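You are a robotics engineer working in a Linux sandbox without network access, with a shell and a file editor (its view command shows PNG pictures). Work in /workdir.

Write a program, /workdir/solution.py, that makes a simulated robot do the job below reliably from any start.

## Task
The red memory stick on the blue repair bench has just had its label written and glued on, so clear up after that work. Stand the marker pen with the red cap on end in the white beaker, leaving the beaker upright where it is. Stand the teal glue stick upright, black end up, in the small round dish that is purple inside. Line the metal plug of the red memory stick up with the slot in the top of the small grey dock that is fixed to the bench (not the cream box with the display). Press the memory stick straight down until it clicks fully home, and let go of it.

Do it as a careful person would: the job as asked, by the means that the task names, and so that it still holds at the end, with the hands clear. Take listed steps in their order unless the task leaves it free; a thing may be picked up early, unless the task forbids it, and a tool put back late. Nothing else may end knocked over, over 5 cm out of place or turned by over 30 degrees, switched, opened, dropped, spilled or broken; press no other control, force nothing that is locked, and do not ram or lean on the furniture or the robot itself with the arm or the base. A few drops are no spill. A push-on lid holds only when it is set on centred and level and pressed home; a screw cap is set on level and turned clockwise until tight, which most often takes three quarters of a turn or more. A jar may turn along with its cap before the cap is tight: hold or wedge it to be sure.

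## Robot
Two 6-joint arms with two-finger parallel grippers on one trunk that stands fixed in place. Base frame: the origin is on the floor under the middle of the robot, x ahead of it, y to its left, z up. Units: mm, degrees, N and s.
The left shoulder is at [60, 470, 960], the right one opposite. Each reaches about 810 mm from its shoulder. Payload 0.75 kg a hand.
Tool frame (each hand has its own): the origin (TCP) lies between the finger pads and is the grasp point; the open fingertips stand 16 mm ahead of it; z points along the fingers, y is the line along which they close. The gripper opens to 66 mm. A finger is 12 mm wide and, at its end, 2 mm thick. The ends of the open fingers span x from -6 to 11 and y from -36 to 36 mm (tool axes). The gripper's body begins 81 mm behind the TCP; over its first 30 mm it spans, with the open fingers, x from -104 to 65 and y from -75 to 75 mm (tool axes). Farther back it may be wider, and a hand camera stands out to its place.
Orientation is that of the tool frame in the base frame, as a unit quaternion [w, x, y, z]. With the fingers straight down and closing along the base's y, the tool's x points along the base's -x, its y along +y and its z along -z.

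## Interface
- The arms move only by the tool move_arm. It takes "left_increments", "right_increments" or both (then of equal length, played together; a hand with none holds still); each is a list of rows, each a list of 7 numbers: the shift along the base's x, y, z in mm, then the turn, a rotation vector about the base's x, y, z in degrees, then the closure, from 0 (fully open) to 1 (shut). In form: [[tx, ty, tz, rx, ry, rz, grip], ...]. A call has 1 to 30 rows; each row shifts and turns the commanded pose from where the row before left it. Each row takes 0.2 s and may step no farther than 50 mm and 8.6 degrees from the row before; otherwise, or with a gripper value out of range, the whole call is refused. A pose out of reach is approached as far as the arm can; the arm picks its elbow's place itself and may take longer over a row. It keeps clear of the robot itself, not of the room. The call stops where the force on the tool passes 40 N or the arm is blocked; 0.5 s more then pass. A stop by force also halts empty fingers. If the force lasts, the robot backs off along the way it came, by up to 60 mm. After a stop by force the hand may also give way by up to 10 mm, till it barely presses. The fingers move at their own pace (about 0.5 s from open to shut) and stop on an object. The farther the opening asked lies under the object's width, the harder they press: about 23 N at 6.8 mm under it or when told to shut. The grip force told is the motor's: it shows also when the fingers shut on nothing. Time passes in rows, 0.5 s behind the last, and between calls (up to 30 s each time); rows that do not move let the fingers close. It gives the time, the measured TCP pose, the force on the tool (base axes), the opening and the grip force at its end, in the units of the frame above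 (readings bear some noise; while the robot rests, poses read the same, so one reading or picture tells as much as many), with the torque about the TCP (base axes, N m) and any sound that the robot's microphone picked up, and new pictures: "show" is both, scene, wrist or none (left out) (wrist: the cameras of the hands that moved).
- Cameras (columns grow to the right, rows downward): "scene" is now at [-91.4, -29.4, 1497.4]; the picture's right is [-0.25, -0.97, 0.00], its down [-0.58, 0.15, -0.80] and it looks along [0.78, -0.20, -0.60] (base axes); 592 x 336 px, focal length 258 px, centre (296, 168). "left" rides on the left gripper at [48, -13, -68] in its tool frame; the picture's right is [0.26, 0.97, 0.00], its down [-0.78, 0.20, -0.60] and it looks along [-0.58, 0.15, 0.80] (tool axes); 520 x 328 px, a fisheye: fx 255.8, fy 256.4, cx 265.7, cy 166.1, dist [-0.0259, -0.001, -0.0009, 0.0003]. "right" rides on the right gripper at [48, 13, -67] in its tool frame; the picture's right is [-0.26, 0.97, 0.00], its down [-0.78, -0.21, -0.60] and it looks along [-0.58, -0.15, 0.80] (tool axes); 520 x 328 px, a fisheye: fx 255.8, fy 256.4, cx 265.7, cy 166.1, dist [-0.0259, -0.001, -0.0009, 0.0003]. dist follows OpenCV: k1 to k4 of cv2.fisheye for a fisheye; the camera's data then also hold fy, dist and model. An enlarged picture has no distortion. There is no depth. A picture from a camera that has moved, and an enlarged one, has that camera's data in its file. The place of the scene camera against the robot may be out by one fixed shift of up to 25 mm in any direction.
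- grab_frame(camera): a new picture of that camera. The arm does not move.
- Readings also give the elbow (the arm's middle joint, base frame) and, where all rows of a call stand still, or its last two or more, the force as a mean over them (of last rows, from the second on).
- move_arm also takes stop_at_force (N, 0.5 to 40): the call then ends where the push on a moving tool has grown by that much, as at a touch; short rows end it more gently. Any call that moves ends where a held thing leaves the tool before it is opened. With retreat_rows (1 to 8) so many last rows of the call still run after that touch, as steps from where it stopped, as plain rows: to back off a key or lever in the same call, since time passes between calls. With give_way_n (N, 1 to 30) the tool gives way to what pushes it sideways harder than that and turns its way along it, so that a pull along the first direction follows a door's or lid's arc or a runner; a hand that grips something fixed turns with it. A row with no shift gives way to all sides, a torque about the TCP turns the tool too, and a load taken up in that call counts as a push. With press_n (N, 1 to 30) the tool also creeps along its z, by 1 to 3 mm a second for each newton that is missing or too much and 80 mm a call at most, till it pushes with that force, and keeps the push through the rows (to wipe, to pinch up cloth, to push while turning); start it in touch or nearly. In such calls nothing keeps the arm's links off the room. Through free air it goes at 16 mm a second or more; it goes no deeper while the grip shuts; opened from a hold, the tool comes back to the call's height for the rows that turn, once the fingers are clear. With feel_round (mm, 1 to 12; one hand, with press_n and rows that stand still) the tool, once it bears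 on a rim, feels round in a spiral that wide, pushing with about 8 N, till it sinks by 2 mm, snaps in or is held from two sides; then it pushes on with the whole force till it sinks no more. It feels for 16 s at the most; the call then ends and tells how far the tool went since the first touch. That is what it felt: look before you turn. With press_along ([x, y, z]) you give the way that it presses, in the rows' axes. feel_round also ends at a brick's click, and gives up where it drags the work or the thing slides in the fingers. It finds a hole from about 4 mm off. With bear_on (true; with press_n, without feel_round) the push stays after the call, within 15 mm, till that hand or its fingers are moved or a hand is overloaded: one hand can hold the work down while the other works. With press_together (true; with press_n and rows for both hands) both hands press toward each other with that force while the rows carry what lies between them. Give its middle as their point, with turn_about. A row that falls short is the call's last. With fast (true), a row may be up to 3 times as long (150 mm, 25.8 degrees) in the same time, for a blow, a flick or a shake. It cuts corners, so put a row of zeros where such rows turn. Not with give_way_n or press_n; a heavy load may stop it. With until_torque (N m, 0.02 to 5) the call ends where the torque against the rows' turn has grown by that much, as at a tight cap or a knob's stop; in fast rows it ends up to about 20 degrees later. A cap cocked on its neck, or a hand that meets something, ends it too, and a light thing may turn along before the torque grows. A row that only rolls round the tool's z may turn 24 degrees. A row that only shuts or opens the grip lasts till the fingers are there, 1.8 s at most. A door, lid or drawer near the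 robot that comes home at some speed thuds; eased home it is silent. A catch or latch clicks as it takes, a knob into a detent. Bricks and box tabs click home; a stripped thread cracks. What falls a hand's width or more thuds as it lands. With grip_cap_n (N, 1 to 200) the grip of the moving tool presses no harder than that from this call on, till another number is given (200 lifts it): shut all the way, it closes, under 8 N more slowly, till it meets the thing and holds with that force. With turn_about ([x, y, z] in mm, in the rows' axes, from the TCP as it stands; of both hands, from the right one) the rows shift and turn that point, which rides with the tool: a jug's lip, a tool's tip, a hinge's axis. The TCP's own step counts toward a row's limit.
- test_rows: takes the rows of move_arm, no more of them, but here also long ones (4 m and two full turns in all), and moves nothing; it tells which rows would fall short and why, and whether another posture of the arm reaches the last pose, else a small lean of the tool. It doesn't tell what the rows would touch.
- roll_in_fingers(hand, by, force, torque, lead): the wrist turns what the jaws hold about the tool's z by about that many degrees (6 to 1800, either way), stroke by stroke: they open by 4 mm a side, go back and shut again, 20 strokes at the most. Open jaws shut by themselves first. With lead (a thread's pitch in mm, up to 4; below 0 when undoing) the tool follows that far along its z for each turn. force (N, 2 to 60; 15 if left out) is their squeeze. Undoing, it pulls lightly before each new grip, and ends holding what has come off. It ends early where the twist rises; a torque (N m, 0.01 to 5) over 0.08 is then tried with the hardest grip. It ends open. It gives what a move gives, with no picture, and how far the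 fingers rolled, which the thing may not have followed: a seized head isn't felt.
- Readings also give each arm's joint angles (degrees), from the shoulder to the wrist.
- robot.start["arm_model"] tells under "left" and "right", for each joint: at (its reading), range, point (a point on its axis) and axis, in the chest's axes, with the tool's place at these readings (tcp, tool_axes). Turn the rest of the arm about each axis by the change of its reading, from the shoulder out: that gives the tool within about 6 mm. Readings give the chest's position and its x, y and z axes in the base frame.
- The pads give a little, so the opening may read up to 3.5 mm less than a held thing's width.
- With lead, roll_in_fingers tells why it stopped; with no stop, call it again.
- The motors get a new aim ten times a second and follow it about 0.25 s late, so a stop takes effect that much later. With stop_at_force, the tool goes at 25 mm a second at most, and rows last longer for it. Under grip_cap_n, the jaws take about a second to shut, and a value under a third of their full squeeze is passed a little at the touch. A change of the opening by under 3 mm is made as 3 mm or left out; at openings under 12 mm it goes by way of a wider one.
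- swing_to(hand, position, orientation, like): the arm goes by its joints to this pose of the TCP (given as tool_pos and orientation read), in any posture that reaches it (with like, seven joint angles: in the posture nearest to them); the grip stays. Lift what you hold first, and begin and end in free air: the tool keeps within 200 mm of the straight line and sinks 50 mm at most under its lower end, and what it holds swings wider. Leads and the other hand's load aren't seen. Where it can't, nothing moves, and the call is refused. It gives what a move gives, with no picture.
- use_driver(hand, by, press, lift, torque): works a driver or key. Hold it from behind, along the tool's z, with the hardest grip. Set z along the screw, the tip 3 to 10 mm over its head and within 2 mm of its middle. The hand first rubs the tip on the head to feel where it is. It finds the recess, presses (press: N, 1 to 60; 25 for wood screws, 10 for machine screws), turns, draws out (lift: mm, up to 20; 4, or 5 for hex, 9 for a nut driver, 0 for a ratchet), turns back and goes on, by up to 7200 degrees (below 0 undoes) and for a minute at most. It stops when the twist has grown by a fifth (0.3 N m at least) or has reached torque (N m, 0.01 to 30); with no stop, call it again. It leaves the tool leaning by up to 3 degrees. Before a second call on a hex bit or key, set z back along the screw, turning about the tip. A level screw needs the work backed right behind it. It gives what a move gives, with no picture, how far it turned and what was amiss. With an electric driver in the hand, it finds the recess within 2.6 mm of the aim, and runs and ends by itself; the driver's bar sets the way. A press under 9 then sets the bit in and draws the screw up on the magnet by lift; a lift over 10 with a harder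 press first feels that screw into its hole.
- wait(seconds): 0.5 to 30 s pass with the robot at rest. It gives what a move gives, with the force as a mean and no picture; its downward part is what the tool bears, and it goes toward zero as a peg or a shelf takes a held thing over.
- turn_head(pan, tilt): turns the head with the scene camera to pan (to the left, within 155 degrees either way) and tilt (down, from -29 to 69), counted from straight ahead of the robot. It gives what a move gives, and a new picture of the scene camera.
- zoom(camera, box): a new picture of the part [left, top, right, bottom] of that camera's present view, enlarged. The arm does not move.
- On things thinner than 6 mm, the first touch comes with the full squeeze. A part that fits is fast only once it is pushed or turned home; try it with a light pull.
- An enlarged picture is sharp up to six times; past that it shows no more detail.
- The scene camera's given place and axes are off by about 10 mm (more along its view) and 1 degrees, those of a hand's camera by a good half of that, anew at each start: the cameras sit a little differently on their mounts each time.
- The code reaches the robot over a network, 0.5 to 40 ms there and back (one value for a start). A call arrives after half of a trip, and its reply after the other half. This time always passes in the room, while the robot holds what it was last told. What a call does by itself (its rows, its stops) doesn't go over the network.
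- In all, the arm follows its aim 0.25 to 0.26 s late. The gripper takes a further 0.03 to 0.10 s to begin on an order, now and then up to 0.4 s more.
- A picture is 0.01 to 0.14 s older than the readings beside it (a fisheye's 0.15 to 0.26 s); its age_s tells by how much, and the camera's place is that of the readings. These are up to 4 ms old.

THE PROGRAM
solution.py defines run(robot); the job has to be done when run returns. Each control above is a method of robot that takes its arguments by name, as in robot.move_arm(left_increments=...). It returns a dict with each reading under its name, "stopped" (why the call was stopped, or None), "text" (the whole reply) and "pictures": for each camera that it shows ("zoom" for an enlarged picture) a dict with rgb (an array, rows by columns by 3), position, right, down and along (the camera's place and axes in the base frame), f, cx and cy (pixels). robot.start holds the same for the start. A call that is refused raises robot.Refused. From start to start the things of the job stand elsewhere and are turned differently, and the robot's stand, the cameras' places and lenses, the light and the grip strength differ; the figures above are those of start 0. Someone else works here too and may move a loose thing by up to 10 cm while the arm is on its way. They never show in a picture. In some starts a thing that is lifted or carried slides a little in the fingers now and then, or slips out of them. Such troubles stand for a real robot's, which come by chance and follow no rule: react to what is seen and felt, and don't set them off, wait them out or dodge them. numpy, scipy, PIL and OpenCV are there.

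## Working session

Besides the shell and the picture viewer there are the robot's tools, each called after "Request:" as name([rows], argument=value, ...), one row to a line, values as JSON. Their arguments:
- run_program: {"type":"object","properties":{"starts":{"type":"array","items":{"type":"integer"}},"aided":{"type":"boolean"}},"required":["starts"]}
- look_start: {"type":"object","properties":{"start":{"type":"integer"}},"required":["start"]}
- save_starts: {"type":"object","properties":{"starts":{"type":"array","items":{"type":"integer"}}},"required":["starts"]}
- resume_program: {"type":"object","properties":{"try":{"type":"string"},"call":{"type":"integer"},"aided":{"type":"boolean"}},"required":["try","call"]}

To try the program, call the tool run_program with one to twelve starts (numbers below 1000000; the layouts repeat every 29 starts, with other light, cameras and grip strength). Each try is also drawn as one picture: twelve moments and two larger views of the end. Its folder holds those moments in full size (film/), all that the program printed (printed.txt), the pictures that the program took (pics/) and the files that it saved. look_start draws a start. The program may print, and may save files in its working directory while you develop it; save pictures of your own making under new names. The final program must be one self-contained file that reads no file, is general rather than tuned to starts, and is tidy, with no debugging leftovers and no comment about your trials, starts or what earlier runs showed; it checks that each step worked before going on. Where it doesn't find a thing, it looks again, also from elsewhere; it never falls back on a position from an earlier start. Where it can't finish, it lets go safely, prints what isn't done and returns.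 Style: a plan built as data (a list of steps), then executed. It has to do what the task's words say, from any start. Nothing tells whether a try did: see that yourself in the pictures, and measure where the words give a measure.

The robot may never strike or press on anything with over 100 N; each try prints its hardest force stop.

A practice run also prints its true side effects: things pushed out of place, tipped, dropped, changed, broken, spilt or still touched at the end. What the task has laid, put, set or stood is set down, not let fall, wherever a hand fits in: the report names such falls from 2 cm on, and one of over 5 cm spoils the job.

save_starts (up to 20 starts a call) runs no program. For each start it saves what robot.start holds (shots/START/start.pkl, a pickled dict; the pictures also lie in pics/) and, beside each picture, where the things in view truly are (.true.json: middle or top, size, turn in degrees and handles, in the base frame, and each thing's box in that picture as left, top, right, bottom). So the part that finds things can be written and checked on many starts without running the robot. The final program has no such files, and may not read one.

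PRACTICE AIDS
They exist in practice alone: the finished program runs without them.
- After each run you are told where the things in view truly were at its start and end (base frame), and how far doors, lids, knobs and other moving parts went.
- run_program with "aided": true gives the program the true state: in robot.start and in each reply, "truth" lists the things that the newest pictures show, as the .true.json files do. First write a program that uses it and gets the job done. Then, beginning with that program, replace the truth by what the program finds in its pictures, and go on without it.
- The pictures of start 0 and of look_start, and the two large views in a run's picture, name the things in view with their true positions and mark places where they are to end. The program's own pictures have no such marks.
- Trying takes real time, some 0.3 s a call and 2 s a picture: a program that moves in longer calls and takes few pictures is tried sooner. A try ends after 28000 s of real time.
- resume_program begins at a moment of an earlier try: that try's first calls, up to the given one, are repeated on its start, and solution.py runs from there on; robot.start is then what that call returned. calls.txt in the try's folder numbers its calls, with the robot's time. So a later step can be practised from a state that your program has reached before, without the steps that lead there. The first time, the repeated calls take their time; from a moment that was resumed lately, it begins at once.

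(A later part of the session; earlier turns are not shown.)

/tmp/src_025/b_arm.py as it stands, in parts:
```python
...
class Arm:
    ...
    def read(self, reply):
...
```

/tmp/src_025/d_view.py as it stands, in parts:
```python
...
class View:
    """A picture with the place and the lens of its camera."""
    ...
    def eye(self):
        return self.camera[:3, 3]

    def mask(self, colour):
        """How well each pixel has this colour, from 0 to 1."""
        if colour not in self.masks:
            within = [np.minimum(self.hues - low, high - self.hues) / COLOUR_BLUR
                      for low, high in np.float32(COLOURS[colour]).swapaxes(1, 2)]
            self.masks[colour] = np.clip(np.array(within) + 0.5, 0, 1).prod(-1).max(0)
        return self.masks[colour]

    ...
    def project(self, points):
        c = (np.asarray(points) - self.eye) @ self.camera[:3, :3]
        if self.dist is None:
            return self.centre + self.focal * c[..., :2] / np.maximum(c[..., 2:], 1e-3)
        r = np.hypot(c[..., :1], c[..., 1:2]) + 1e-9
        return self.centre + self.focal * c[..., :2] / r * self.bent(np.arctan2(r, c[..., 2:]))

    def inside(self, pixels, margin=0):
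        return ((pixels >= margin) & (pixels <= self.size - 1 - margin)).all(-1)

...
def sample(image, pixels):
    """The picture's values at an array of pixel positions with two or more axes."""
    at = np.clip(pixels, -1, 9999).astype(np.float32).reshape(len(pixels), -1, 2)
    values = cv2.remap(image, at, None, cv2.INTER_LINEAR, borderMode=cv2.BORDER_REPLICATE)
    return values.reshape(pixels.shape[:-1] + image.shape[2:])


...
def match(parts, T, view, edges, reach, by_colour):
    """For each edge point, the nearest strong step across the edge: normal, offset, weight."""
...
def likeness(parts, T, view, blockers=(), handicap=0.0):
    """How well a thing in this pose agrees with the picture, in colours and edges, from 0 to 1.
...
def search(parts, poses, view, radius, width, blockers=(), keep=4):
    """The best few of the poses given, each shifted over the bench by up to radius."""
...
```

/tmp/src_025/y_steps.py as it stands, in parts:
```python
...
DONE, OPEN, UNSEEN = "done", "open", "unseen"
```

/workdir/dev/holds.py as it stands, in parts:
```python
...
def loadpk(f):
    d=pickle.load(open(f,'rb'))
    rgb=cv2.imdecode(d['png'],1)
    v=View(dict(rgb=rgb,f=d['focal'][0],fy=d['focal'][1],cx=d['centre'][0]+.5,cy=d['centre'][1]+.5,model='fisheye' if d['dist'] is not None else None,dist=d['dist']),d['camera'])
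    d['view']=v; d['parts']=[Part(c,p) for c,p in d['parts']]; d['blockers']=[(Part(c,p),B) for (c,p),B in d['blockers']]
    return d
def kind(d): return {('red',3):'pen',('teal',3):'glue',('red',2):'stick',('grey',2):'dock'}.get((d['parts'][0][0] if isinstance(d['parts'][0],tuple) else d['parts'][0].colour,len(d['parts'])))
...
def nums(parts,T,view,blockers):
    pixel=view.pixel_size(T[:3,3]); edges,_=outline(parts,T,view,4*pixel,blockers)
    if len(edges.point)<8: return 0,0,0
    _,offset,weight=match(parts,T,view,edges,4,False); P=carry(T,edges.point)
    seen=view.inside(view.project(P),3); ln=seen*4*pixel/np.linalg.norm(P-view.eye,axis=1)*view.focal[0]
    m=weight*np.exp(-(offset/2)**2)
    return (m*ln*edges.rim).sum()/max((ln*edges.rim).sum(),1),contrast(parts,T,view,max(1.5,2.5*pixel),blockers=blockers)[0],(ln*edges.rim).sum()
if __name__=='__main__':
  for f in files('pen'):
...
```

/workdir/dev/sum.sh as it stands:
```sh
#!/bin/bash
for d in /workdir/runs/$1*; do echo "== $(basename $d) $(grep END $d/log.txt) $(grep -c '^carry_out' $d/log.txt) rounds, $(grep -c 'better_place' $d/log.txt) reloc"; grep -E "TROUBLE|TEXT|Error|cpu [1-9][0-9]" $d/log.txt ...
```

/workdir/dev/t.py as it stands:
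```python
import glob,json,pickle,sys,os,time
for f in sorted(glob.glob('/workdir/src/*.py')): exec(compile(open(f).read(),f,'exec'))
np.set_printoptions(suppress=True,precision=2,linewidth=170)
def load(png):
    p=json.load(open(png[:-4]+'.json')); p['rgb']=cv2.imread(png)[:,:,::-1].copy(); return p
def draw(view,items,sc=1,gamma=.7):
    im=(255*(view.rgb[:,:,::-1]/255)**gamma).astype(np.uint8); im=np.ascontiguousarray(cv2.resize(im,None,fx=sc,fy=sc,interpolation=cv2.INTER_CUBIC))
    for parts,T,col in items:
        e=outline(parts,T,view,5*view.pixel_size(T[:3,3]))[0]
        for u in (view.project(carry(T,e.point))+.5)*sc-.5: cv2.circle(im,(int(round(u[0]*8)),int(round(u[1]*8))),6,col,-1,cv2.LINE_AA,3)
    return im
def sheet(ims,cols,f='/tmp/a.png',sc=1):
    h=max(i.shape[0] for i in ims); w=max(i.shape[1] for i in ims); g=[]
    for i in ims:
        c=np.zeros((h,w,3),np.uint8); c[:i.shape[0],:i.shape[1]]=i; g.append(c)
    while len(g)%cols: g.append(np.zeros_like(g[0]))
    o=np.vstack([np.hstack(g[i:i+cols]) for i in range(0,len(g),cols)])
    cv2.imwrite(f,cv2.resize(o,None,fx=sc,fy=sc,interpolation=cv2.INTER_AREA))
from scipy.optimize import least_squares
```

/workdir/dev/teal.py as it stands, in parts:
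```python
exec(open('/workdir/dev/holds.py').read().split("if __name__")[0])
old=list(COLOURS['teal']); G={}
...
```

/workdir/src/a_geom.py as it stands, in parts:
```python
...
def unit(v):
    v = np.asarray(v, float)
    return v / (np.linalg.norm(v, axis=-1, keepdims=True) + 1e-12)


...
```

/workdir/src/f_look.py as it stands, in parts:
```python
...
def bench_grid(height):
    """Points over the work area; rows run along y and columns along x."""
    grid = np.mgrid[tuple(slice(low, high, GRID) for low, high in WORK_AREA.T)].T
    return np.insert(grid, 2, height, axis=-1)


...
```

Request:
run_program(starts=[57,62,64,65,66,67,69,71,72,76,79,82], aided=true)

```text
start 57: the program ran to its end; ended at 239 s after 142 calls; force stops 0; side effects: none; picture: runs/027_start57/film.png
truly, at the start (base frame, mm): marker pen middle [461.0, -41.0, 909.0], turned -56.0 degrees; rinsing beaker middle [667.0, -226.0, 960.0], turned 167.0 degrees; bed glue dauber middle [448.0, 132.0, 949.0], turned 7.0 degrees; glue dish middle [587.0, 71.0, 906.0], turned -96.0 degrees; memory stick dock middle [552.0, 127.0, 915.0], turned -135.0 degrees; memory stick middle [418.0, 50.0, 904.0], turned 135.0 degrees; first aid cabinet door middle [429.0, -642.0, 1530.0], turned to 0.0 degrees (shut 0.0, open 105.0)
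truly, at the end (base frame, mm): marker pen middle [665.0, -228.0, 971.0], turned -2.0 degrees; rinsing beaker middle [667.0, -226.0, 960.0], turned 167.0 degrees; bed glue dauber middle [587.0, 73.0, 952.0], turned 82.0 degrees; glue dish middle [587.0, 71.0, 906.0], turned -96.0 degrees; memory stick dock middle [552.0, 127.0, 915.0], turned -135.0 degrees; memory stick middle [552.0, 127.0, 946.0], turned 44.0 degrees; timing belt middle [707.0, 297.0, 903.0], turned -133.0 degrees
truly, parts that move: first aid cabinet door turns from 0 (shut) to 105 (open) degrees: 0 at the start, 0 to 0 on the way, 0 at the end; writer copy button slides from 0 (shut) to 3 (open) mm: -0 at the start, -0 to -0 on the way, -0 at the end; writer file dial turns from 0 (shut) to 120 (open) degrees: 0 at the start, 0 to 0 on the way, 0 at the end; laptop power button slides from 0 (shut) to 2 (open) mm: -0 at the start, -0 to -0 on the way, -0 at the end
Done: stand the marker pen in the beaker
Done: stand the glue stick in the dish
Done: press the memory stick into the dock

start 62: the program ran to its end; ended at 230 s after 132 calls; force stops 0; side effects: none; picture: runs/027_start62/film.png
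truly, at the start (base frame, mm): marker pen middle [442.0, -77.0, 909.0], turned 135.0 degrees; rinsing beaker middle [649.0, -190.0, 960.0], turned -53.0 degrees; bed glue dauber middle [470.0, 103.0, 949.0], turned 61.0 degrees; glue dish middle [541.0, 45.0, 906.0], turned 103.0 degrees; memory stick dock middle [552.0, 127.0, 915.0], turned -135.0 degrees; first aid cabinet door middle [429.0, -642.0, 1530.0], turned to 0.0 degrees (shut 0.0, open 105.0)
truly, at the end (base frame, mm): marker pen middle [648.0, -189.0, 971.0], turned -5.0 degrees; rinsing beaker middle [649.0, -190.0, 960.0], turned -53.0 degrees; bed glue dauber middle [540.0, 45.0, 952.0], turned 46.0 degrees; glue dish middle [541.0, 45.0, 906.0], turned 103.0 degrees; memory stick dock middle [552.0, 127.0, 915.0], turned -135.0 degrees
truly, parts that move: first aid cabinet door turns from 0 (shut) to 105 (open) degrees: 0 at the start, 0 to 0 on the way, 0 at the end; writer file dial turns from 0 (shut) to 120 (open) degrees: 0 at the start, 0 to 0 on the way, 0 at the end; writer copy button slides from 0 (shut) to 3 (open) mm: -0 at the start, -0 to -0 on the way, -0 at the end; laptop power button slides from 0 (shut) to 2 (open) mm: -0 at the start, -0 to -0 on the way, -0 at the end
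Done: stand the marker pen in the beaker
Done: stand the glue stick in the dish
Done: press the memory stick into the dock

start 64: the program ran to its end; ended at 231 s after 141 calls; force stops 0; side effects: none; picture: runs/027_start64/film.png
truly, at the start (base frame, mm): marker pen middle [481.0, 55.0, 909.0], turned 131.0 degrees; rinsing beaker middle [650.0, -175.0, 960.0], turned 123.0 degrees; bed glue dauber middle [460.0, 198.0, 949.0], turned -35.0 degrees; glue dish middle [549.0, 115.0, 906.0], turned 55.0 degrees; memory stick dock middle [552.0, 198.0, 915.0], turned -135.0 degrees; memory stick middle [418.0, 121.0, 904.0], turned 135.0 degrees; first aid cabinet door middle [429.0, -571.0, 1530.0], turned to 0.0 degrees (shut 0.0, open 105.0)
truly, at the end (base frame, mm): marker pen middle [647.0, -172.0, 971.0], turned 8.0 degrees; rinsing beaker middle [650.0, -175.0, 960.0], turned 123.0 degrees; bed glue dauber middle [544.0, 86.0, 952.0], turned -36.0 degrees; glue dish middle [546.0, 86.0, 906.0], turned 55.0 degrees; memory stick dock middle [552.0, 198.0, 915.0], turned -135.0 degrees; memory stick middle [552.0, 198.0, 946.0], turned 43.0 degrees; timing belt middle [707.0, 368.0, 903.0], turned -133.0 degrees; writer copy button middle [653.0, 80.0, 944.0], slid to -0.0 (shut 0.0, open 3.0); writer file dial middle [697.0, 124.0, 950.0], turned to 0.0 degrees (shut 0.0, open 120.0); first aid cabinet door middle [429.0, -571.0, 1530.0], turned to 0.0 degrees (shut 0.0, open 105.0)
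truly, parts that move: first aid cabinet door turns from 0 (shut) to 105 (open) degrees: 0 at the start, 0 to 0 on the way, 0 at the end; writer file dial turns from 0 (shut) to 120 (open) degrees: 0 at the start, 0 to 0 on the way, 0 at the end; writer copy button slides from 0 (shut) to 3 (open) mm: -0 at the start, -0 to -0 on the way, -0 at the end; laptop power button slides from 0 (shut) to 2 (open) mm: -0 at the start, -0 to -0 on the way, -0 at the end
Done: stand the marker pen in the beaker
Done: stand the glue stick in the dish
Done: press the memory stick into the dock

start 65: the program ran to its end; ended at 212 s after 129 calls; force stops 0; side effects: none; picture: runs/027_start65/film.png
truly, at the start (base frame, mm): marker pen middle [481.0, -14.0, 909.0], turned -37.0 degrees; rinsing beaker middle [697.0, -205.0, 960.0], turned -98.0 degrees; bed glue dauber middle [545.0, 226.0, 949.0], turned -86.0 degrees; glue dish middle [530.0, 52.0, 906.0], turned 51.0 degrees; memory stick dock middle [587.0, 163.0, 915.0], turned -135.0 degrees; memory stick middle [453.0, 85.0, 904.0], turned 135.0 degrees; first aid cabinet door middle [464.0, -606.0, 1530.0], turned to 0.0 degrees (shut 0.0, open 105.0)
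truly, at the end (base frame, mm): marker pen middle [693.0, -202.0, 971.0], turned 55.0 degrees; rinsing beaker middle [697.0, -205.0, 960.0], turned -98.0 degrees; bed glue dauber middle [527.0, 53.0, 952.0], turned -106.0 degrees; glue dish middle [530.0, 52.0, 906.0], turned 51.0 degrees; memory stick dock middle [587.0, 163.0, 915.0], turned -135.0 degrees; memory stick middle [587.0, 163.0, 946.0], turned 44.0 degrees; timing belt middle [742.0, 332.0, 903.0], turned -133.0 degrees
truly, parts that move: first aid cabinet door turns from 0 (shut) to 105 (open) degrees: 0 at the start, 0 to 0 on the way, 0 at the end; writer file dial turns from 0 (shut) to 120 (open) degrees: 0 at the start, 0 to 0 on the way, 0 at the end; writer copy button slides from 0 (shut) to 3 (open) mm: -0 at the start, -0 to -0 on the way, -0 at the end; laptop power button slides from 0 (shut) to 2 (open) mm: -0 at the start, -0 to -0 on the way, -0 at the end
Done: stand the marker pen in the beaker
Done: stand the glue stick in the dish
Done: press the memory stick into the dock

start 66: the program ran to its end; ended at 254 s after 157 calls; force stops 0; side effects: none; picture: runs/027_start66/film.png
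truly, at the start (base frame, mm): marker pen middle [578.0, -83.0, 909.0], turned -123.0 degrees; rinsing beaker middle [653.0, -177.0, 960.0], turned -139.0 degrees; bed glue dauber middle [605.0, 194.0, 949.0], turned -117.0 degrees; glue dish middle [561.0, 29.0, 906.0], turned 120.0 degrees; memory stick dock middle [622.0, 127.0, 915.0], turned -135.0 degrees
truly, at the end (base frame, mm): marker pen middle [653.0, -180.0, 971.0], turned 3.0 degrees; rinsing beaker middle [653.0, -177.0, 960.0], turned -139.0 degrees; bed glue dauber middle [559.0, 30.0, 952.0], turned -117.0 degrees; glue dish middle [561.0, 29.0, 906.0], turned 120.0 degrees; memory stick dock middle [622.0, 127.0, 915.0], turned -135.0 degrees
truly, parts that move: writer file dial turns from 0 (shut) to 120 (open) degrees: 0 at the start, 0 to 0 on the way, 0 at the end; writer copy button slides from 0 (shut) to 3 (open) mm: -0 at the start, -0 to -0 on the way, -0 at the end; laptop power button slides from 0 (shut) to 2 (open) mm: -0 at the start, -0 to -0 on the way, -0 at the end
Done: stand the marker pen in the beaker
Done: stand the glue stick in the dish
Done: press the memory stick into the dock

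start 67: the program ran to its end; ended at 241 s after 148 calls; force stops 0; side effects: none; picture: runs/027_start67/film.png
truly, at the start (base frame, mm): marker pen middle [451.0, -66.0, 909.0], turned 141.0 degrees; rinsing beaker middle [598.0, -142.0, 960.0], turned -34.0 degrees; bed glue dauber middle [490.0, 26.0, 949.0], turned 139.0 degrees; glue dish middle [571.0, 44.0, 906.0], turned 37.0 degrees; memory stick dock middle [552.0, 127.0, 915.0], turned -135.0 degrees
truly, at the end (base frame, mm): marker pen middle [595.0, -141.0, 971.0], turned 21.0 degrees; rinsing beaker middle [598.0, -142.0, 960.0], turned -34.0 degrees; bed glue dauber middle [571.0, 45.0, 952.0], turned 155.0 degrees; glue dish middle [571.0, 44.0, 906.0], turned 37.0 degrees; memory stick dock middle [552.0, 127.0, 915.0], turned -135.0 degrees
truly, parts that move: writer copy button slides from 0 (shut) to 3 (open) mm: -0 at the start, -0 to -0 on the way, -0 at the end; writer file dial turns from 0 (shut) to 120 (open) degrees: 0 at the start, 0 to 0 on the way, 0 at the end; laptop power button slides from 0 (shut) to 2 (open) mm: -0 at the start, -0 to -0 on the way, -0 at the end
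Done: stand the marker pen in the beaker
Done: stand the glue stick in the dish
Done: press the memory stick into the dock

start 69: the program ran to its end; ended at 317 s after 189 calls; force stops 0; side effects: none; picture: runs/027_start69/film.png
truly, at the start (base frame, mm): marker pen middle [479.0, -91.0, 909.0], turned -24.0 degrees; rinsing beaker middle [657.0, -207.0, 960.0], turned 42.0 degrees; bed glue dauber middle [489.0, 110.0, 949.0], turned 40.0 degrees; glue dish middle [572.0, 2.0, 906.0], turned -171.0 degrees; memory stick dock middle [587.0, 92.0, 915.0], turned -135.0 degrees
truly, at the end (base frame, mm): marker pen middle [654.0, -210.0, 971.0], turned 37.0 degrees; rinsing beaker middle [657.0, -207.0, 960.0], turned 42.0 degrees; bed glue dauber middle [571.0, 2.0, 952.0], turned 25.0 degrees; glue dish middle [572.0, 2.0, 906.0], turned -171.0 degrees; memory stick dock middle [587.0, 92.0, 915.0], turned -135.0 degrees
truly, parts that move: writer file dial turns from 0 (shut) to 120 (open) degrees: 0 at the start, 0 to 0 on the way, 0 at the end; writer copy button slides from 0 (shut) to 3 (open) mm: -0 at the start, -0 to -0 on the way, -0 at the end; laptop power button slides from 0 (shut) to 2 (open) mm: -0 at the start, -0 to -0 on the way, -0 at the end
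Done: stand the marker pen in the beaker
Done: stand the glue stick in the dish
Done: press the memory stick into the dock

start 71: the program ran to its end; ended at 236 s after 135 calls; force stops 0; side effects: none; picture: runs/027_start71/film.png
truly, at the start (base frame, mm): marker pen middle [472.0, -45.0, 909.0], turned 154.0 degrees; rinsing beaker middle [635.0, -197.0, 960.0], turned -62.0 degrees; bed glue dauber middle [473.0, 73.0, 949.0], turned -80.0 degrees; glue dish middle [602.0, 78.0, 906.0], turned -145.0 degrees; memory stick dock middle [552.0, 127.0, 915.0], turned -135.0 degrees
truly, at the end (base frame, mm): marker pen middle [634.0, -199.0, 971.0], turned 20.0 degrees; rinsing beaker middle [635.0, -197.0, 960.0], turned -62.0 degrees; bed glue dauber middle [600.0, 78.0, 952.0], turned -81.0 degrees; glue dish middle [602.0, 78.0, 906.0], turned -145.0 degrees; memory stick dock middle [552.0, 127.0, 915.0], turned -135.0 degrees
truly, parts that move: writer file dial turns from 0 (shut) to 120 (open) degrees: 0 at the start, 0 to 0 on the way, 0 at the end; writer copy button slides from 0 (shut) to 3 (open) mm: -0 at the start, -0 to -0 on the way, -0 at the end; laptop power button slides from 0 (shut) to 2 (open) mm: -0 at the start, -0 to -0 on the way, -0 at the end
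Done: stand the marker pen in the beaker
Done: stand the glue stick in the dish
Done: press the memory stick into the dock

start 72: the program ran to its end; ended at 268 s after 168 calls; force stops 0; side effects: none; picture: runs/027_start72/film.png
truly, at the start (base frame, mm): marker pen middle [488.0, -64.0, 909.0], turned 135.0 degrees; rinsing beaker middle [623.0, -193.0, 960.0], turned 31.0 degrees; bed glue dauber middle [529.0, 174.0, 949.0], turned -158.0 degrees; glue dish middle [501.0, 35.0, 906.0], turned 158.0 degrees; memory stick dock middle [552.0, 127.0, 915.0], turned -135.0 degrees; memory stick middle [418.0, 50.0, 904.0], turned 135.0 degrees; first aid cabinet door middle [429.0, -642.0, 1530.0], turned to 0.0 degrees (shut 0.0, open 105.0)
truly, at the end (base frame, mm): marker pen middle [619.0, -194.0, 971.0], turned 79.0 degrees; rinsing beaker middle [623.0, -193.0, 960.0], turned 31.0 degrees; bed glue dauber middle [502.0, 33.0, 952.0], turned -174.0 degrees; glue dish middle [501.0, 35.0, 906.0], turned 158.0 degrees; memory stick dock middle [552.0, 127.0, 915.0], turned -135.0 degrees; memory stick middle [552.0, 127.0, 946.0], turned 45.0 degrees; timing belt middle [707.0, 297.0, 903.0], turned -133.0 degrees
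truly, parts that move: first aid cabinet door turns from 0 (shut) to 105 (open) degrees: 0 at the start, 0 to 0 on the way, 0 at the end; writer file dial turns from 0 (shut) to 120 (open) degrees: 0 at the start, 0 to 0 on the way, 0 at the end; writer copy button slides from 0 (shut) to 3 (open) mm: -0 at the start, -0 to -0 on the way, -0 at the end; laptop power button slides from 0 (shut) to 2 (open) mm: -0 at the start, -0 to -0 on the way, -0 at the end
Done: stand the marker pen in the beaker
Done: stand the glue stick in the dish
Done: press the memory stick into the dock

start 76: the program ran to its end; ended at 280 s after 172 calls; force stops 0; side effects: none; picture: runs/027_start76/film.png
truly, at the start (base frame, mm): marker pen middle [466.0, -74.0, 909.0], turned -27.0 degrees; rinsing beaker middle [616.0, -194.0, 960.0], turned 157.0 degrees; bed glue dauber middle [488.0, 109.0, 949.0], turned -127.0 degrees; glue dish middle [585.0, 49.0, 906.0], turned 25.0 degrees; memory stick dock middle [552.0, 127.0, 915.0], turned -135.0 degrees; memory stick middle [418.0, 50.0, 904.0], turned 135.0 degrees; first aid cabinet door middle [429.0, -642.0, 1530.0], turned to 0.0 degrees (shut 0.0, open 105.0)
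truly, at the end (base frame, mm): marker pen middle [623.0, -180.0, 970.0], turned -124.0 degrees; rinsing beaker middle [616.0, -194.0, 960.0], turned 157.0 degrees; bed glue dauber middle [583.0, 46.0, 952.0], turned 172.0 degrees; glue dish middle [585.0, 49.0, 906.0], turned 25.0 degrees; memory stick dock middle [552.0, 127.0, 915.0], turned -135.0 degrees; memory stick middle [552.0, 127.0, 946.0], turned 44.0 degrees; timing belt middle [707.0, 297.0, 903.0], turned -133.0 degrees
truly, parts that move: first aid cabinet door turns from 0 (shut) to 105 (open) degrees: 0 at the start, 0 to 0 on the way, 0 at the end; writer file dial turns from 0 (shut) to 120 (open) degrees: 0 at the start, 0 to 0 on the way, 0 at the end; writer copy button slides from 0 (shut) to 3 (open) mm: -0 at the start, -0 to -0 on the way, -0 at the end; laptop power button slides from 0 (shut) to 2 (open) mm: -0 at the start, -0 to -0 on the way, -0 at the end
Trouble: the right arm was stopped in row 6 (right hand): the held thing left the tool; the commanded pose is now the measured one
Done: stand the marker pen in the beaker
Done: stand the glue stick in the dish
Done: press the memory stick into the dock

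start 79: the program ran to its end; ended at 340 s after 201 calls; force stops 0; side effects: none; picture: runs/027_start79/film.png
truly, at the start (base frame, mm): marker pen middle [530.0, -16.0, 909.0], turned -57.0 degrees; rinsing beaker middle [657.0, -159.0, 960.0], turned 164.0 degrees; bed glue dauber middle [536.0, 163.0, 949.0], turned -80.0 degrees; glue dish middle [610.0, 74.0, 906.0], turned -179.0 degrees; memory stick dock middle [587.0, 163.0, 915.0], turned -135.0 degrees; first aid cabinet door middle [464.0, -606.0, 1530.0], turned to 0.0 degrees (shut 0.0, open 105.0)
truly, at the end (base frame, mm): marker pen middle [640.0, -164.0, 971.0], turned 26.0 degrees; rinsing beaker middle [657.0, -159.0, 960.0], turned 164.0 degrees; bed glue dauber middle [607.0, 72.0, 952.0], turned -94.0 degrees; glue dish middle [610.0, 74.0, 906.0], turned -179.0 degrees; memory stick dock middle [587.0, 163.0, 915.0], turned -135.0 degrees
truly, parts that move: first aid cabinet door turns from 0 (shut) to 105 (open) degrees: 0 at the start, 0 to 0 on the way, 0 at the end; writer copy button slides from 0 (shut) to 3 (open) mm: -0 at the start, -0 to -0 on the way, -0 at the end; writer file dial turns from 0 (shut) to 120 (open) degrees: 0 at the start, 0 to 0 on the way, 0 at the end; laptop power button slides from 0 (shut) to 2 (open) mm: -0 at the start, -0 to -0 on the way, -0 at the end
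Done: stand the marker pen in the beaker
Done: stand the glue stick in the dish
Done: press the memory stick into the dock

start 82: the program ran to its end; ended at 236 s after 143 calls; force stops 0; side effects: none; picture: runs/027_start82/film.png
truly, at the start (base frame, mm): marker pen middle [488.0, -74.0, 909.0], turned -51.0 degrees; rinsing beaker middle [603.0, -165.0, 960.0], turned -11.0 degrees; bed glue dauber middle [473.0, 100.0, 949.0], turned -49.0 degrees; glue dish middle [614.0, 69.0, 906.0], turned 169.0 degrees; memory stick dock middle [552.0, 127.0, 915.0], turned -135.0 degrees; memory stick middle [418.0, 50.0, 904.0], turned 135.0 degrees; first aid cabinet door middle [429.0, -642.0, 1530.0], turned to 0.0 degrees (shut 0.0, open 105.0)
truly, at the end (base frame, mm): marker pen middle [618.0, -167.0, 970.0], turned 176.0 degrees; rinsing beaker middle [603.0, -165.0, 960.0], turned -11.0 degrees; bed glue dauber middle [613.0, 70.0, 952.0], turned -79.0 degrees; glue dish middle [614.0, 69.0, 906.0], turned 169.0 degrees; memory stick dock middle [552.0, 127.0, 915.0], turned -135.0 degrees; memory stick middle [552.0, 127.0, 946.0], turned 44.0 degrees; timing belt middle [707.0, 297.0, 903.0], turned -133.0 degrees
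truly, parts that move: first aid cabinet door turns from 0 (shut) to 105 (open) degrees: 0 at the start, 0 to 0 on the way, 0 at the end; writer file dial turns from 0 (shut) to 120 (open) degrees: 0 at the start, 0 to 0 on the way, 0 at the end; writer copy button slides from 0 (shut) to 3 (open) mm: -0 at the start, -0 to -0 on the way, -0 at the end; laptop power button slides from 0 (shut) to 2 (open) mm: -0 at the start, -0 to -0 on the way, -0 at the end
Done: stand the marker pen in the beaker
Done: stand the glue stick in the dish
Done: press the memory stick into the dock
```

```bash
cd /workdir; dev/sum.sh 027; cat > dev/marg.py <<'E'
import sys,glob,re,collections,numpy as np
G=collections.defaultdict(list)
for pre in sys.argv[1:]:
  for f in sorted(glob.glob(f'/workdir/runs/{pre}*/log.txt')):
    L=open(f).read().split('\n'); stack=[]
    for l in L:
        ind=len(l)-len(l.lstrip()); w=l.split()
        if not w: continue
        if re.search(r'#\d+$',l): stack=[s for s in stack if s[0]<ind]+[(ind,w)]
        elif w[0]=='locate':
            par=[s for s in stack if s[0]<ind-1] ; 
            if not par: continue
            p=par[-1][1]; G[(p[0],w[2]+w[3] if p[0]!='take_bearings' else '')].append((float(w[5]),f.split('/')[3][4:]+'/'+w[1]))
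for k,v in sorted(G.items()):
    v.sort(); a=np.array([x[0] for x in v]); print(k,len(a),np.percentile(a,[5,25,50]).round(2),[x for x in v if x[0]>.3][:3])
E
python3 dev/marg.py 024 027
```

```text
== 027_start57 END calls 142 cpu 105.8 stick (array([552., 127., 946.]), 44.0, 0) 3 rounds, 0 reloc
  cpu 10.83
== 027_start62 END calls 132 cpu 105.49 stick (array([552., 127., 946.]), 43.0, 0) 3 rounds, 0 reloc
  cpu 13.09
  cpu 11.02
== 027_start64 END calls 141 cpu 104.34 stick (array([552., 198., 946.]), 43.0, 0) 3 rounds, 0 reloc
  cpu 10.06
== 027_start65 END calls 129 cpu 93.97 stick (array([587., 163., 946.]), 44.0, 0) 3 rounds, 0 reloc
== 027_start66 END calls 157 cpu 104.04 stick (array([622., 127., 946.]), 44.0, 0) 3 rounds, 1 reloc
== 027_start67 END calls 148 cpu 110.37 stick (array([552., 127., 946.]), 45.0, 0) 3 rounds, 0 reloc
  cpu 10.65
   cpu 10.16
== 027_start69 END calls 189 cpu 131.86 stick (array([587.,  92., 946.]), 43.0, 0) 3 rounds, 1 reloc
== 027_start71 END calls 135 cpu 102.1 stick (array([552., 127., 946.]), 43.0, 0) 3 rounds, 0 reloc
== 027_start72 END calls 168 cpu 114.68 stick (array([552., 127., 946.]), 45.0, 0) 3 rounds, 1 reloc
== 027_start76 END calls 172 cpu 126.01 stick (array([552., 127., 946.]), 44.0, 0) 4 rounds, 0 reloc
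   TEXT stopped in row 6 (right hand): the held thing left the tool; the commanded pose is now the measured one
   TROUBLE the right arm was stopped in row 6 (right hand): the held thing left the tool; the commanded pose is now the measured one
== 027_start79 END calls 201 cpu 174.12 stick (array([587., 163., 946.]), 45.0, 0) 3 rounds, 1 reloc
== 027_start82 END calls 143 cpu 104.17 stick (array([552., 127., 946.]), 44.0, 0) 3 rounds, 0 reloc
('find', 'cream1') 22 [0.96 0.98 0.99] [(0.96, 'start53/v001'), (0.96, 'start82/v001'), (0.98, 'start34/v001')]
('find', 'grey2') 157 [0.   0.46 0.76] [(0.31, 'start47/v039'), (0.31, 'start47/v113'), (0.32, 'start49/v045')]
('find', 'purple2') 100 [0.58 0.9  0.93] [(0.51, 'start38/v006'), (0.55, 'start38/v008'), (0.57, 'start38/v005')]
('find', 'red2') 76 [0.82 0.84 0.86] [(0.81, 'start56/v039'), (0.81, 'start56/v054'), (0.82, 'start34/v007')]
('find', 'red3') 27 [0.9  0.92 0.94] [(0.89, 'start72/v003'), (0.9, 'start54/v003'), (0.9, 'start71/v003')]
('find', 'teal3') 117 [0.18 0.42 0.77] [(0.32, 'start38/v020'), (0.32, 'start38/v044'), (0.32, 'start47/v026')]
('find', 'white1') 235 [0.23 0.55 0.97] [(0.31, 'start47/v051'), (0.31, 'start49/v010'), (0.31, 'start72/v011')]
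('inspect_hold', 'red2') 175 [0.83 0.88 0.92] [(0.67, 'start69/v051'), (0.69, 'start38/v098'), (0.72, 'start66/v046')]
('inspect_hold', 'red3') 51 [0.62 0.72 0.79] [(0.51, 'start67/v023'), (0.59, 'start52/v014'), (0.62, 'start49/v020')]
('inspect_hold', 'teal3') 67 [0.72 0.76 0.79] [(0.69, 'start72/v038'), (0.7, 'start47/v079'), (0.72, 'start47/v080')]
('plug_offset', 'grey2') 110 [0.7  0.75 0.8 ] [(0.68, 'start49/v074'), (0.68, 'start69/v063'), (0.68, 'start69/v071')]
('review', 'red2') 70 [0.   0.   0.04] [(0.89, 'start71/v058'), (0.89, 'start82/v064'), (0.9, 'start72/v073')]
('review', 'teal3') 71 [0.02 0.07 0.89] [(0.85, 'start52/v056'), (0.85, 'start64/v062'), (0.85, 'start71/v035')]
('sight', 'purple2') 22 [0.85 0.93 0.95] [(0.78, 'start34/v037'), (0.85, 'start55/v042'), (0.88, 'start69/v037')]
('sight', 'red2') 84 [0.87 0.93 0.95] [(0.82, 'start66/v041'), (0.84, 'start66/v042'), (0.84, 'start72/v049')]
('sight', 'red3') 81 [0.76 0.85 0.89] [(0.62, 'start66/v013'), (0.65, 'start66/v012'), (0.74, 'start38/v026')]
('sight', 'teal3') 66 [0.73 0.8  0.85] [(0.66, 'start72/v034'), (0.71, 'start72/v033'), (0.72, 'start47/v078')]
('sight', 'white1') 22 [0.94 0.97 0.98] [(0.92, 'start64/v022'), (0.94, 'start45/v016'), (0.96, 'start72/v022')]
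('take_bearings', '') 77 [0.69 0.76 0.8 ] [(0.58, 'start69/v045'), (0.64, 'start54/v024'), (0.66, 'start38/v091')]
```

```bash
cd /workdir; cat > dev/finds.py <<'E'
import sys,glob,re,numpy as np
for pre in sys.argv[1:]:
  for f in sorted(glob.glob(f'/workdir/runs/{pre}*/log.txt')):
    L=open(f).read().split('\n'); ctx=''
    for i,l in enumerate(L):
        if re.match(r'(review|carry_out| look_over| bring_over)',l): ctx=l.split()[0]
        if re.match(r'\s*find ',l):
            likes=[]; j=i+1
            while not re.match(r'\s*(found|UNSEEN)',L[j]):
                if 'locate' in L[j]: likes.append((L[j].split()[1],float(L[j].split()[5])))
                j+=1
            m=max(likes,key=lambda x:x[1],default=('',0))
            if m[1]<.75: print(f.split('/')[3],ctx,l.strip(),L[j].split()[0],len(likes),m,sorted(x[1] for x in likes)[-3:])
E
python3 dev/finds.py 024 027
```

```text
024_start34 look_over find beaker #19 found 7 ('v010', 0.73) [0.72, 0.73, 0.73]
024_start38 review find dish scene #8 UNSEEN 5 ('v004', 0.58) [0.57, 0.57, 0.58]
024_start38 look_over find glue stick #29 UNSEEN 7 ('v021', 0.43) [0.41, 0.42, 0.43]
024_start38 look_over find beaker #64 UNSEEN 7 ('v036', 0.54) [0.53, 0.54, 0.54]
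024_start38 look_over find glue stick #73 UNSEEN 7 ('v048', 0.43) [0.41, 0.42, 0.43]
024_start38 review find dock scene #249 found 7 ('v120', 0.74) [0.73, 0.74, 0.74]
024_start47 review find dock scene #18 found 6 ('v011', 0.67) [0.46, 0.67, 0.67]
024_start47 look_over find glue stick #32 found 7 ('v020', 0.72) [0.59, 0.61, 0.72]
024_start47 review find dock scene #63 found 7 ('v037', 0.67) [0.66, 0.67, 0.67]
024_start47 look_over find beaker #78 found 7 ('v046', 0.66) [0.66, 0.66, 0.66]
024_start47 review find dock scene #118 found 7 ('v065', 0.66) [0.66, 0.66, 0.66]
024_start47 review find dock scene #209 found 7 ('v108', 0.72) [0.71, 0.72, 0.72]
024_start49 look_over find beaker #19 found 7 ('v009', 0.72) [0.31, 0.32, 0.72]
024_start49 review find dock scene #93 found 7 ('v043', 0.74) [0.74, 0.74, 0.74]
024_start49 review find dock scene #161 found 7 ('v079', 0.68) [0.68, 0.68, 0.68]
024_start53 look_over find beaker #19 found 7 ('v013', 0.66) [0.65, 0.65, 0.66]
024_start55 review find dock scene #12 found 6 ('v009', 0.69) [0.3, 0.33, 0.69]
024_start55 review find dock scene #55 found 7 ('v026', 0.71) [0.29, 0.37, 0.71]
024_start56 look_over find beaker #46 UNSEEN 7 ('v019', 0.55) [0.29, 0.33, 0.55]
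027_start57 look_over find beaker #19 UNSEEN 7 ('v009', 0.56) [0.29, 0.29, 0.56]
027_start64 look_over find beaker #19 UNSEEN 7 ('v009', 0.37) [0.28, 0.28, 0.37]
027_start67 review find dish scene #8 found 4 ('v006', 0.61) [0.6, 0.61, 0.61]
027_start67 look_over find glue stick #24 UNSEEN 7 ('v015', 0.47) [0.38, 0.43, 0.47]
027_start69 look_over find beaker #19 found 7 ('v009', 0.71) [0.69, 0.7, 0.71]
027_start72 look_over find beaker #19 found 7 ('v009', 0.7) [0.7, 0.7, 0.7]
027_start76 look_over find glue stick #20 UNSEEN 7 ('v011', 0.45) [0.35, 0.44, 0.45]
027_start79 review find dock scene #12 found 6 ('v006', 0.72) [0.4, 0.48, 0.72]
027_start79 look_over find glue stick #26 found 7 ('v015', 0.69) [0.67, 0.69, 0.69]
027_start79 review find dock scene #91 found 7 ('v042', 0.73) [0.64, 0.73, 0.73]
027_start82 look_over find beaker #19 UNSEEN 7 ('v009', 0.45) [0.31, 0.45, 0.45]
```

```bash
cd /workdir; cat > /tmp/x.py <<'E'
exec(open('/workdir/dev/holds.py').read().split("if __name__")[0])
ims=[]
for f in ['024_start47/v037','024_start49/v079','024_start55/v009','027_start79/v006','027_start66/v013','027_start72/v034']:
    import os
    if not os.path.exists(f'/workdir/runs/{f}.pkl'): continue
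    d=loadpk(f'/workdir/runs/{f}.pkl'); v=d['view']; T=d['T']
    print(f,np.round(nums(d['parts'],T,v,d['blockers']),2))
    c=v.project(T[:3,3]).astype(int); r=110 if d['parts'][0].colour=='grey' else 260
    cut=lambda i:cv2.resize(i[max(c[1]-r,0):c[1]+r,max(c[0]-r,0):c[0]+r],(260,260))
    ims+=[cut(i) for i in (draw(v,[(d['parts'],T,(0,255,0))]),cv2.cvtColor(np.uint8(v.mask(d['parts'][0].colour if len(d['parts'])==2 or d['parts'][0].colour=='teal' else 'white')*255),8))]
sheet(ims,6)
E
python3 /tmp/x.py
```

```text
024_start47/v037 [  0.79   0.57 175.71]
024_start49/v079 [  0.83   0.56 348.75]
024_start55/v009 [  0.84   0.56 195.75]
027_start79/v006 [  0.85   0.61 188.17]
027_start66/v013 [  0.72   0.5  818.23]
027_start72/v034 [   0.79    0.55 1068.17]
```

View /tmp/a.png

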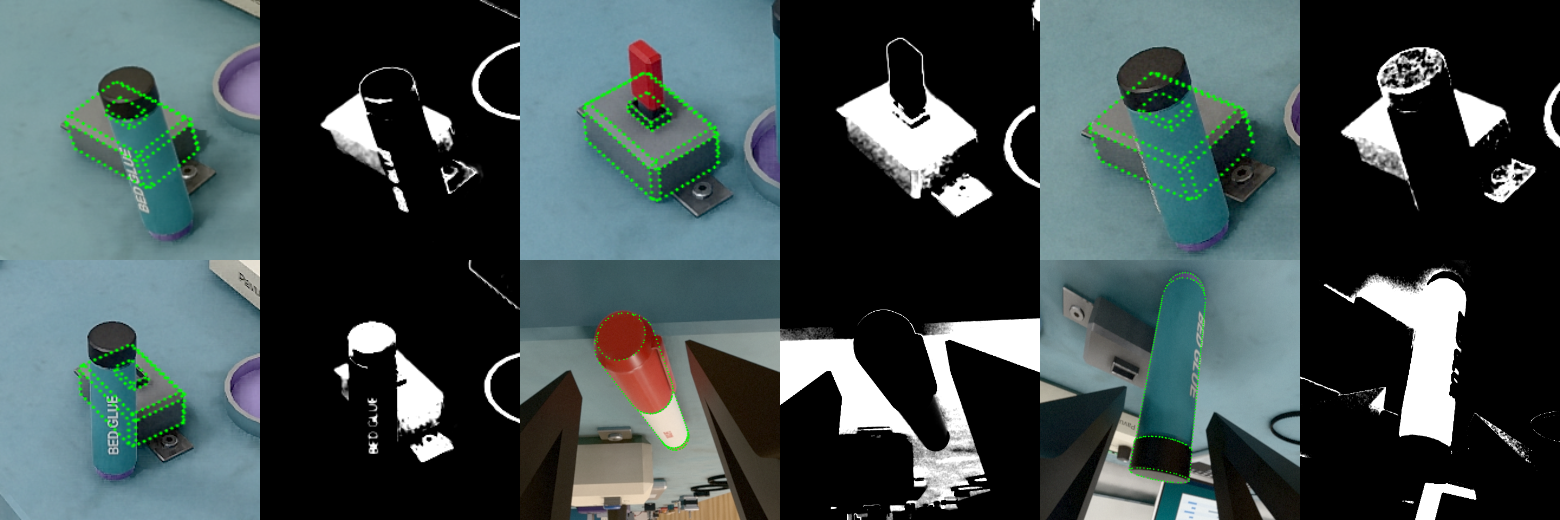

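```bash
cd /workdir; cat > /tmp/x.py <<'E'
exec(open('/workdir/dev/holds.py').read().split("if __name__")[0])
rows=[]
for f in sorted(glob.glob('/workdir/runs/02[47]*/v*.pkl')):
    d=pickle.load(open(f,'rb'))
    if d['args'][2][1]<1: continue   # hold frames are in tool axes
    rgb=cv2.imdecode(d['png'],1); 
    v=View(dict(rgb=rgb,f=d['focal'][0],fy=d['focal'][1],cx=d['centre'][0]+.5,cy=d['centre'][1]+.5,model='fisheye' if d['dist'] is not None else None,dist=d['dist']),d['camera'])
    if v.eye[2]>1400 or 'dock' not in d['truth']: continue
    bl=cv2.GaussianBlur(v.rgb,(0,0),.8); H=np.log(bl+4)@np.array([[1,0,0],[-1,-1,1],[0,1,0]],np.float32); ref=(H-v.hues)[0,0]
    g=bench_grid(900)[::2,::2].reshape(-1,3); dk=d['truth']['dock'][0]; u=(g-dk)@unit([1,1,0]); w=(g-dk)@unit([1,-1,0])
    g=g[(u>-200)&(w>-80)&(u<100)&(w<450)]; px=v.project(g); ok=v.inside(px)&((g-v.eye)@v.camera[:3,2]>0)
    if ok.sum()<20: continue
    h=sample(H,px[ok][None])[0]; h=h[(h[:,0]<-.05)&(h[:,2]>3.6)]
    if len(h)<10: continue
    rows.append((f[14:-4],kind(d),d['like'],ref,np.median(h,0)))
a=np.array([r[4] for r in rows]); print(len(a),np.percentile(a,[0,2,10,50,90,98,100],axis=0).T)
for r in sorted(rows,key=lambda r:-np.abs((r[3]-r[4])/[.1,.05,.3]).max())[:14]: print(r[0],r[1],round(r[2],2),r[3],r[4])
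E
python3 /tmp/x.py
```

```text
136 [[-0.96 -0.94 -0.78 -0.28 -0.19 -0.11 -0.08]
 [-0.05 -0.03 -0.01  0.05  0.1   0.13  0.14]
 [ 4.07  4.12  4.36  4.59  4.83  4.95  5.13]]
027_start79/v086 dock 0.82 [-0.26  0.09  4.83] [-0.96  0.14  4.43]
024_start47/v102 dock 0.86 [-0.25  0.01  4.86] [-0.95  0.06  4.46]
024_start47/v098 dock 0.79 [-0.27  0.02  4.78] [-0.96  0.06  4.43]
024_start47/v100 dock 0.8 [-0.26  0.01  4.85] [-0.94  0.06  4.47]
027_start79/v093 dock 0.78 [-0.25  0.09  4.91] [-0.92  0.13  4.47]
024_start47/v096 dock 0.87 [-0.28  0.01  4.76] [-0.93  0.06  4.47]
027_start79/v079 dock 0.85 [-0.26  0.09  4.91] [-0.89  0.13  4.54]
027_start79/v073 dock 0.86 [-0.28  0.09  4.81] [-0.9   0.13  4.55]
027_start57/v052 dock 0.87 [-0.27 -0.01  4.72] [-0.86  0.03  4.38]
027_start76/v072 dock 0.83 [-0.19 -0.02  4.94] [-0.78  0.02  4.56]
027_start57/v056 dock 0.71 [-0.26 -0.01  4.76] [-0.84  0.03  4.36]
027_start76/v070 dock 0.8 [-0.2  -0.02  4.98] [-0.77  0.02  4.62]
027_start57/v054 dock 0.69 [-0.27 -0.01  4.73] [-0.84  0.03  4.38]
027_start57/v058 dock 0.76 [-0.24 -0.01  4.71] [-0.81  0.03  4.28]
```

```bash
cd /workdir; ls runs/027_start66/pics | head -8; ls runs/027_start66/pics | wc -l; cat > /tmp/x.py <<'E'
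exec(open('/workdir/dev/t.py').read())
def ref(rgb):
    H=np.log(cv2.GaussianBlur(np.float32(rgb),(0,0),.8)+4)@np.array([[1,0,0],[-1,-1,1],[0,1,0]],np.float32)
    b=((H>[-.55,-.05,3.9])&(H<[-.15,.2,9])).all(-1)
    return np.r_[np.median(H[b],0) if b.mean()>.02 else [-.3,.06,4.7],b.mean()]
for d in sorted(glob.glob('/workdir/runs/02[47]*')):
    G={}
    for f in sorted(glob.glob(d+'/pics/*.png')):
        if not os.path.exists(f[:-4]+'.json'): continue
        p=load(f); pos=p['position']; k='scene' if pos[2]>1400 and abs(pos[1])<150 and pos[0]<50 else ('L' if 'left' in f or p.get('camera')=='left' else 'R' if 'right' in f else 'z')
        if k=='z': k=p.get('of',p.get('camera','z'))
        G.setdefault(k,[]).append((os.path.basename(f)[:3],ref(p['rgb'])))
    for k,g in G.items():
        if len(g)<4: continue
        a=np.array([x[1] for x in g]); m=np.median(a,0); bad=[(x[0],x[1].round(2).tolist()) for x in g if (np.abs(x[1]-m)[:3]>[.12,.06,.45]).any()]
        print(d[-7:],k,len(g),m,bad[:3],len(bad))
E
cat runs/027_start66/pics/$(ls runs/027_start66/pics | grep json | sed -n 20p); python3 /tmp/x.py | cut -c1-220
```

```text
000_left.json
000_left.png
000_right.json
000_right.png
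000_scene.json
000_scene.png
003_scene.json
003_scene.png
158
{"position": [-99.1, -17.6, 1480.3], "right": [-0.1605, -0.987, 0.0], "down": [-0.7003, 0.1139, -0.7047], "along": [0.6955, -0.1131, -0.7095], "f": 1236.0, "cx": 268.0, "cy": 448.0, "age_s": 0.047}start34 L 4 [-0.33  0.09  4.73  0.24] [] 0
start34 scene 56 [-0.4   0.1   4.62  0.45] [] 0
start34 z 28 [-0.38  0.1   4.53  0.42] [] 0
start38 L 4 [-0.32  0.06  4.75  0.26] [] 0
start38 R 4 [-0.27  0.01  4.83  0.13] [] 0
start38 scene 109 [-0.34  0.04  4.77  0.52] [] 0
start38 z 35 [-0.32  0.05  4.68  0.35] [('224', [-0.19, 0.0, 4.96, 0.49])] 1
start45 scene 43 [-0.3   0.06  4.73  0.5 ] [] 0
start45 z 22 [-0.3   0.07  4.75  0.33] [] 0
start47 scene 109 [-0.32  0.03  4.82  0.49] [] 0
start47 z 26 [-0.32  0.02  4.71  0.31] [] 0
start49 scene 67 [-0.4   0.13  4.81  0.57] [] 0
start49 z 28 [-0.4   0.14  4.74  0.27] [('159', [-0.25, 0.1, 4.57, 0.05])] 1
start52 scene 43 [-0.36  0.12  4.97  0.6 ] [] 0
start52 z 22 [-0.3   0.08  4.88  0.35] [] 0
start53 scene 51 [-0.31  0.1   4.85  0.55] [] 0
start53 z 22 [-0.3   0.09  4.75  0.34] [] 0
start54 scene 43 [-0.36  0.06  4.69  0.49] [] 0
start54 z 22 [-0.38  0.07  4.71  0.32] [] 0
start55 scene 57 [-0.32  0.03  4.73  0.52] [] 0
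start55 z 28 [-0.29  0.07  4.71  0.22] [] 0
start56 L 4 [-0.26  0.02  5.01  0.29] [] 0
start56 scene 54 [-0.28  0.02  4.95  0.51] [] 0
start56 z 29 [-0.28  0.02  4.89  0.34] [] 0
start57 scene 51 [-0.33  0.    4.68  0.46] [] 0
start57 z 22 [-0.3  -0.    4.71  0.32] [] 0
start62 scene 43 [-0.26  0.04  4.63  0.56] [] 0
start62 z 22 [-0.26  0.05  4.72  0.33] [] 0
start64 scene 51 [-0.36  0.07  4.83  0.51] [] 0
start64 z 22 [-0.31  0.11  4.86  0.35] [] 0
start65 scene 43 [-0.28  0.02  4.71  0.51] [] 0
start65 z 22 [-0.28  0.02  4.8   0.38] [] 0
start66 scene 45 [-0.3   0.03  4.87  0.49] [] 0
start66 z 28 [-0.28 -0.    4.82  0.36] [('030', [-0.43, 0.07, 4.17, 0.4]), ('032', [-0.44, 0.07, 4.12, 0.38]), ('115', [-0.32, -0.0, 4.31, 0.54])] 4
start67 scene 55 [-0.35  0.12  4.93  0.55] [] 0
start67 z 22 [-0.33  0.1   4.92  0.28] [] 0
start69 R 4 [-0.37  0.01  4.75  0.18] [] 0
start69 scene 53 [-0.37  0.05  4.64  0.47] [] 0
start69 z 35 [-0.36  0.02  4.67  0.25] [('136', [-0.24, -0.01, 4.95, 0.35])] 1
start71 scene 43 [-0.31  0.05  4.32  0.53] [] 0
start71 z 22 [-0.29  0.04  4.83  0.38] [] 0
start72 scene 53 [-0.29  0.05  4.85  0.48] [] 0
start72 z 28 [-0.26  0.04  4.8   0.37] [] 0
start76 scene 63 [-0.27  0.01  4.8   0.54] [] 0
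start76 z 25 [-0.23 -0.02  4.84  0.3 ] [] 0
start79 L 4 [-0.32  0.11  4.88  0.23] [] 0
start79 scene 68 [-0.33  0.11  4.81  0.5 ] [] 0
start79 z 36 [-0.32  0.1   4.81  0.22] [] 0
start82 scene 51 [-0.32  0.03  4.7   0.52] [] 0
start82 z 22 [-0.38  0.07  4.78  0.34] [] 0
```

```bash
cd /workdir; cat > /tmp/x.py <<'E'
exec(open('/workdir/dev/holds.py').read().split("if __name__")[0])
G={}
for f in sorted(glob.glob('/workdir/runs/02[247]*/v*.pkl')):
    d=loadpk(f); v=d['view']; T=d['T']; a=likeness(d['parts'],T,v,d['blockers']).like
    H=np.log(cv2.GaussianBlur(v.rgb,(0,0),.8)+4)@np.array([[1,0,0],[-1,-1,1],[0,1,0]],np.float32)
    b=((H>[-.55,-.05,3.9])&(H<[-.15,.2,9])).all(-1)
    if b.mean()<=.02: continue
    h=H[b]; h=h[h[:,2]>np.percentile(h[:,2],90)-.45]
    v.hues=H-np.median(h,0); v.masks={}
    c=likeness(d['parts'],T,v,d['blockers']).like
    G.setdefault((d['parts'][0].colour,len(d['parts']) if len(d['parts'])<4 else 9),[]).append((c-a,f[14:-4],round(a,2),round(c,2)))
for k,g in G.items():
    g.sort(); print(k,len(g),np.mean([x[0] for x in g]).round(3),[x[1:] for x in g[:2]+g[-3:]])
E
python3 /tmp/x.py | sed 's/np.float64//g'
```

```text
('grey', 2) 362 -0.001 [('027_start64/v058', (0.76), (0.75)), ('022_start41/v070', (0.83), (0.81)), ('024_start47/v016', (0.45), (0.46)), ('022_start34/v115', (0.25), (0.26)), ('024_start55/v032', (0.37), (0.37))]
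('cream', 9) 34 -0.001 [('022_start44/v008', (0.66), (0.66)), ('022_start44/v022', (0.67), (0.67)), ('022_start39/v008', (0.74), (0.74)), ('027_start66/v039', (0.67), (0.67)), ('022_start42/v008', (0.72), (0.73))]
('red', 3) 75 0.004 [('027_start79/v035', (0.83), (0.81)), ('027_start69/v020', (0.89), (0.88)), ('022_start39/v022', (0.51), (0.56)), ('027_start66/v013', (0.62), (0.74)), ('027_start66/v012', (0.65), (0.79))]
('teal', 3) 129 -0.002 [('027_start69/v038', (0.8), (0.78)), ('024_start52/v032', (0.74), (0.73)), ('027_start67/v015', (0.47), (0.47)), ('022_start42/v011', (0.45), (0.46)), ('027_start72/v033', (0.71), (0.72))]
('red', 2) 293 -0.0 [('024_start38/v098', (0.69), (0.63)), ('027_start66/v046', (0.72), (0.69)), ('022_start34/v051', (0.93), (0.94)), ('027_start66/v044', (0.79), (0.81)), ('024_start34/v051', (0.93), (0.94))]
('white', 1) 30 -0.0 [('022_start34/v013', (0.72), (0.72)), ('022_start34/v009', (0.72), (0.72)), ('027_start72/v009', (0.7), (0.7)), ('027_start72/v010', (0.7), (0.7)), ('024_start49/v009', (0.72), (0.72))]
('purple', 2) 24 -0.0 [('024_start38/v008', (0.55), (0.55)), ('022_start38/v014', (0.56), (0.56)), ('027_start67/v004', (0.6), (0.6)), ('027_start67/v006', (0.61), (0.61)), ('027_start67/v007', (0.61), (0.61))]
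('grey', 9) 1 0.0 [('024_start34/v054', (0.84), (0.84)), ('024_start34/v054', (0.84), (0.84))]
```

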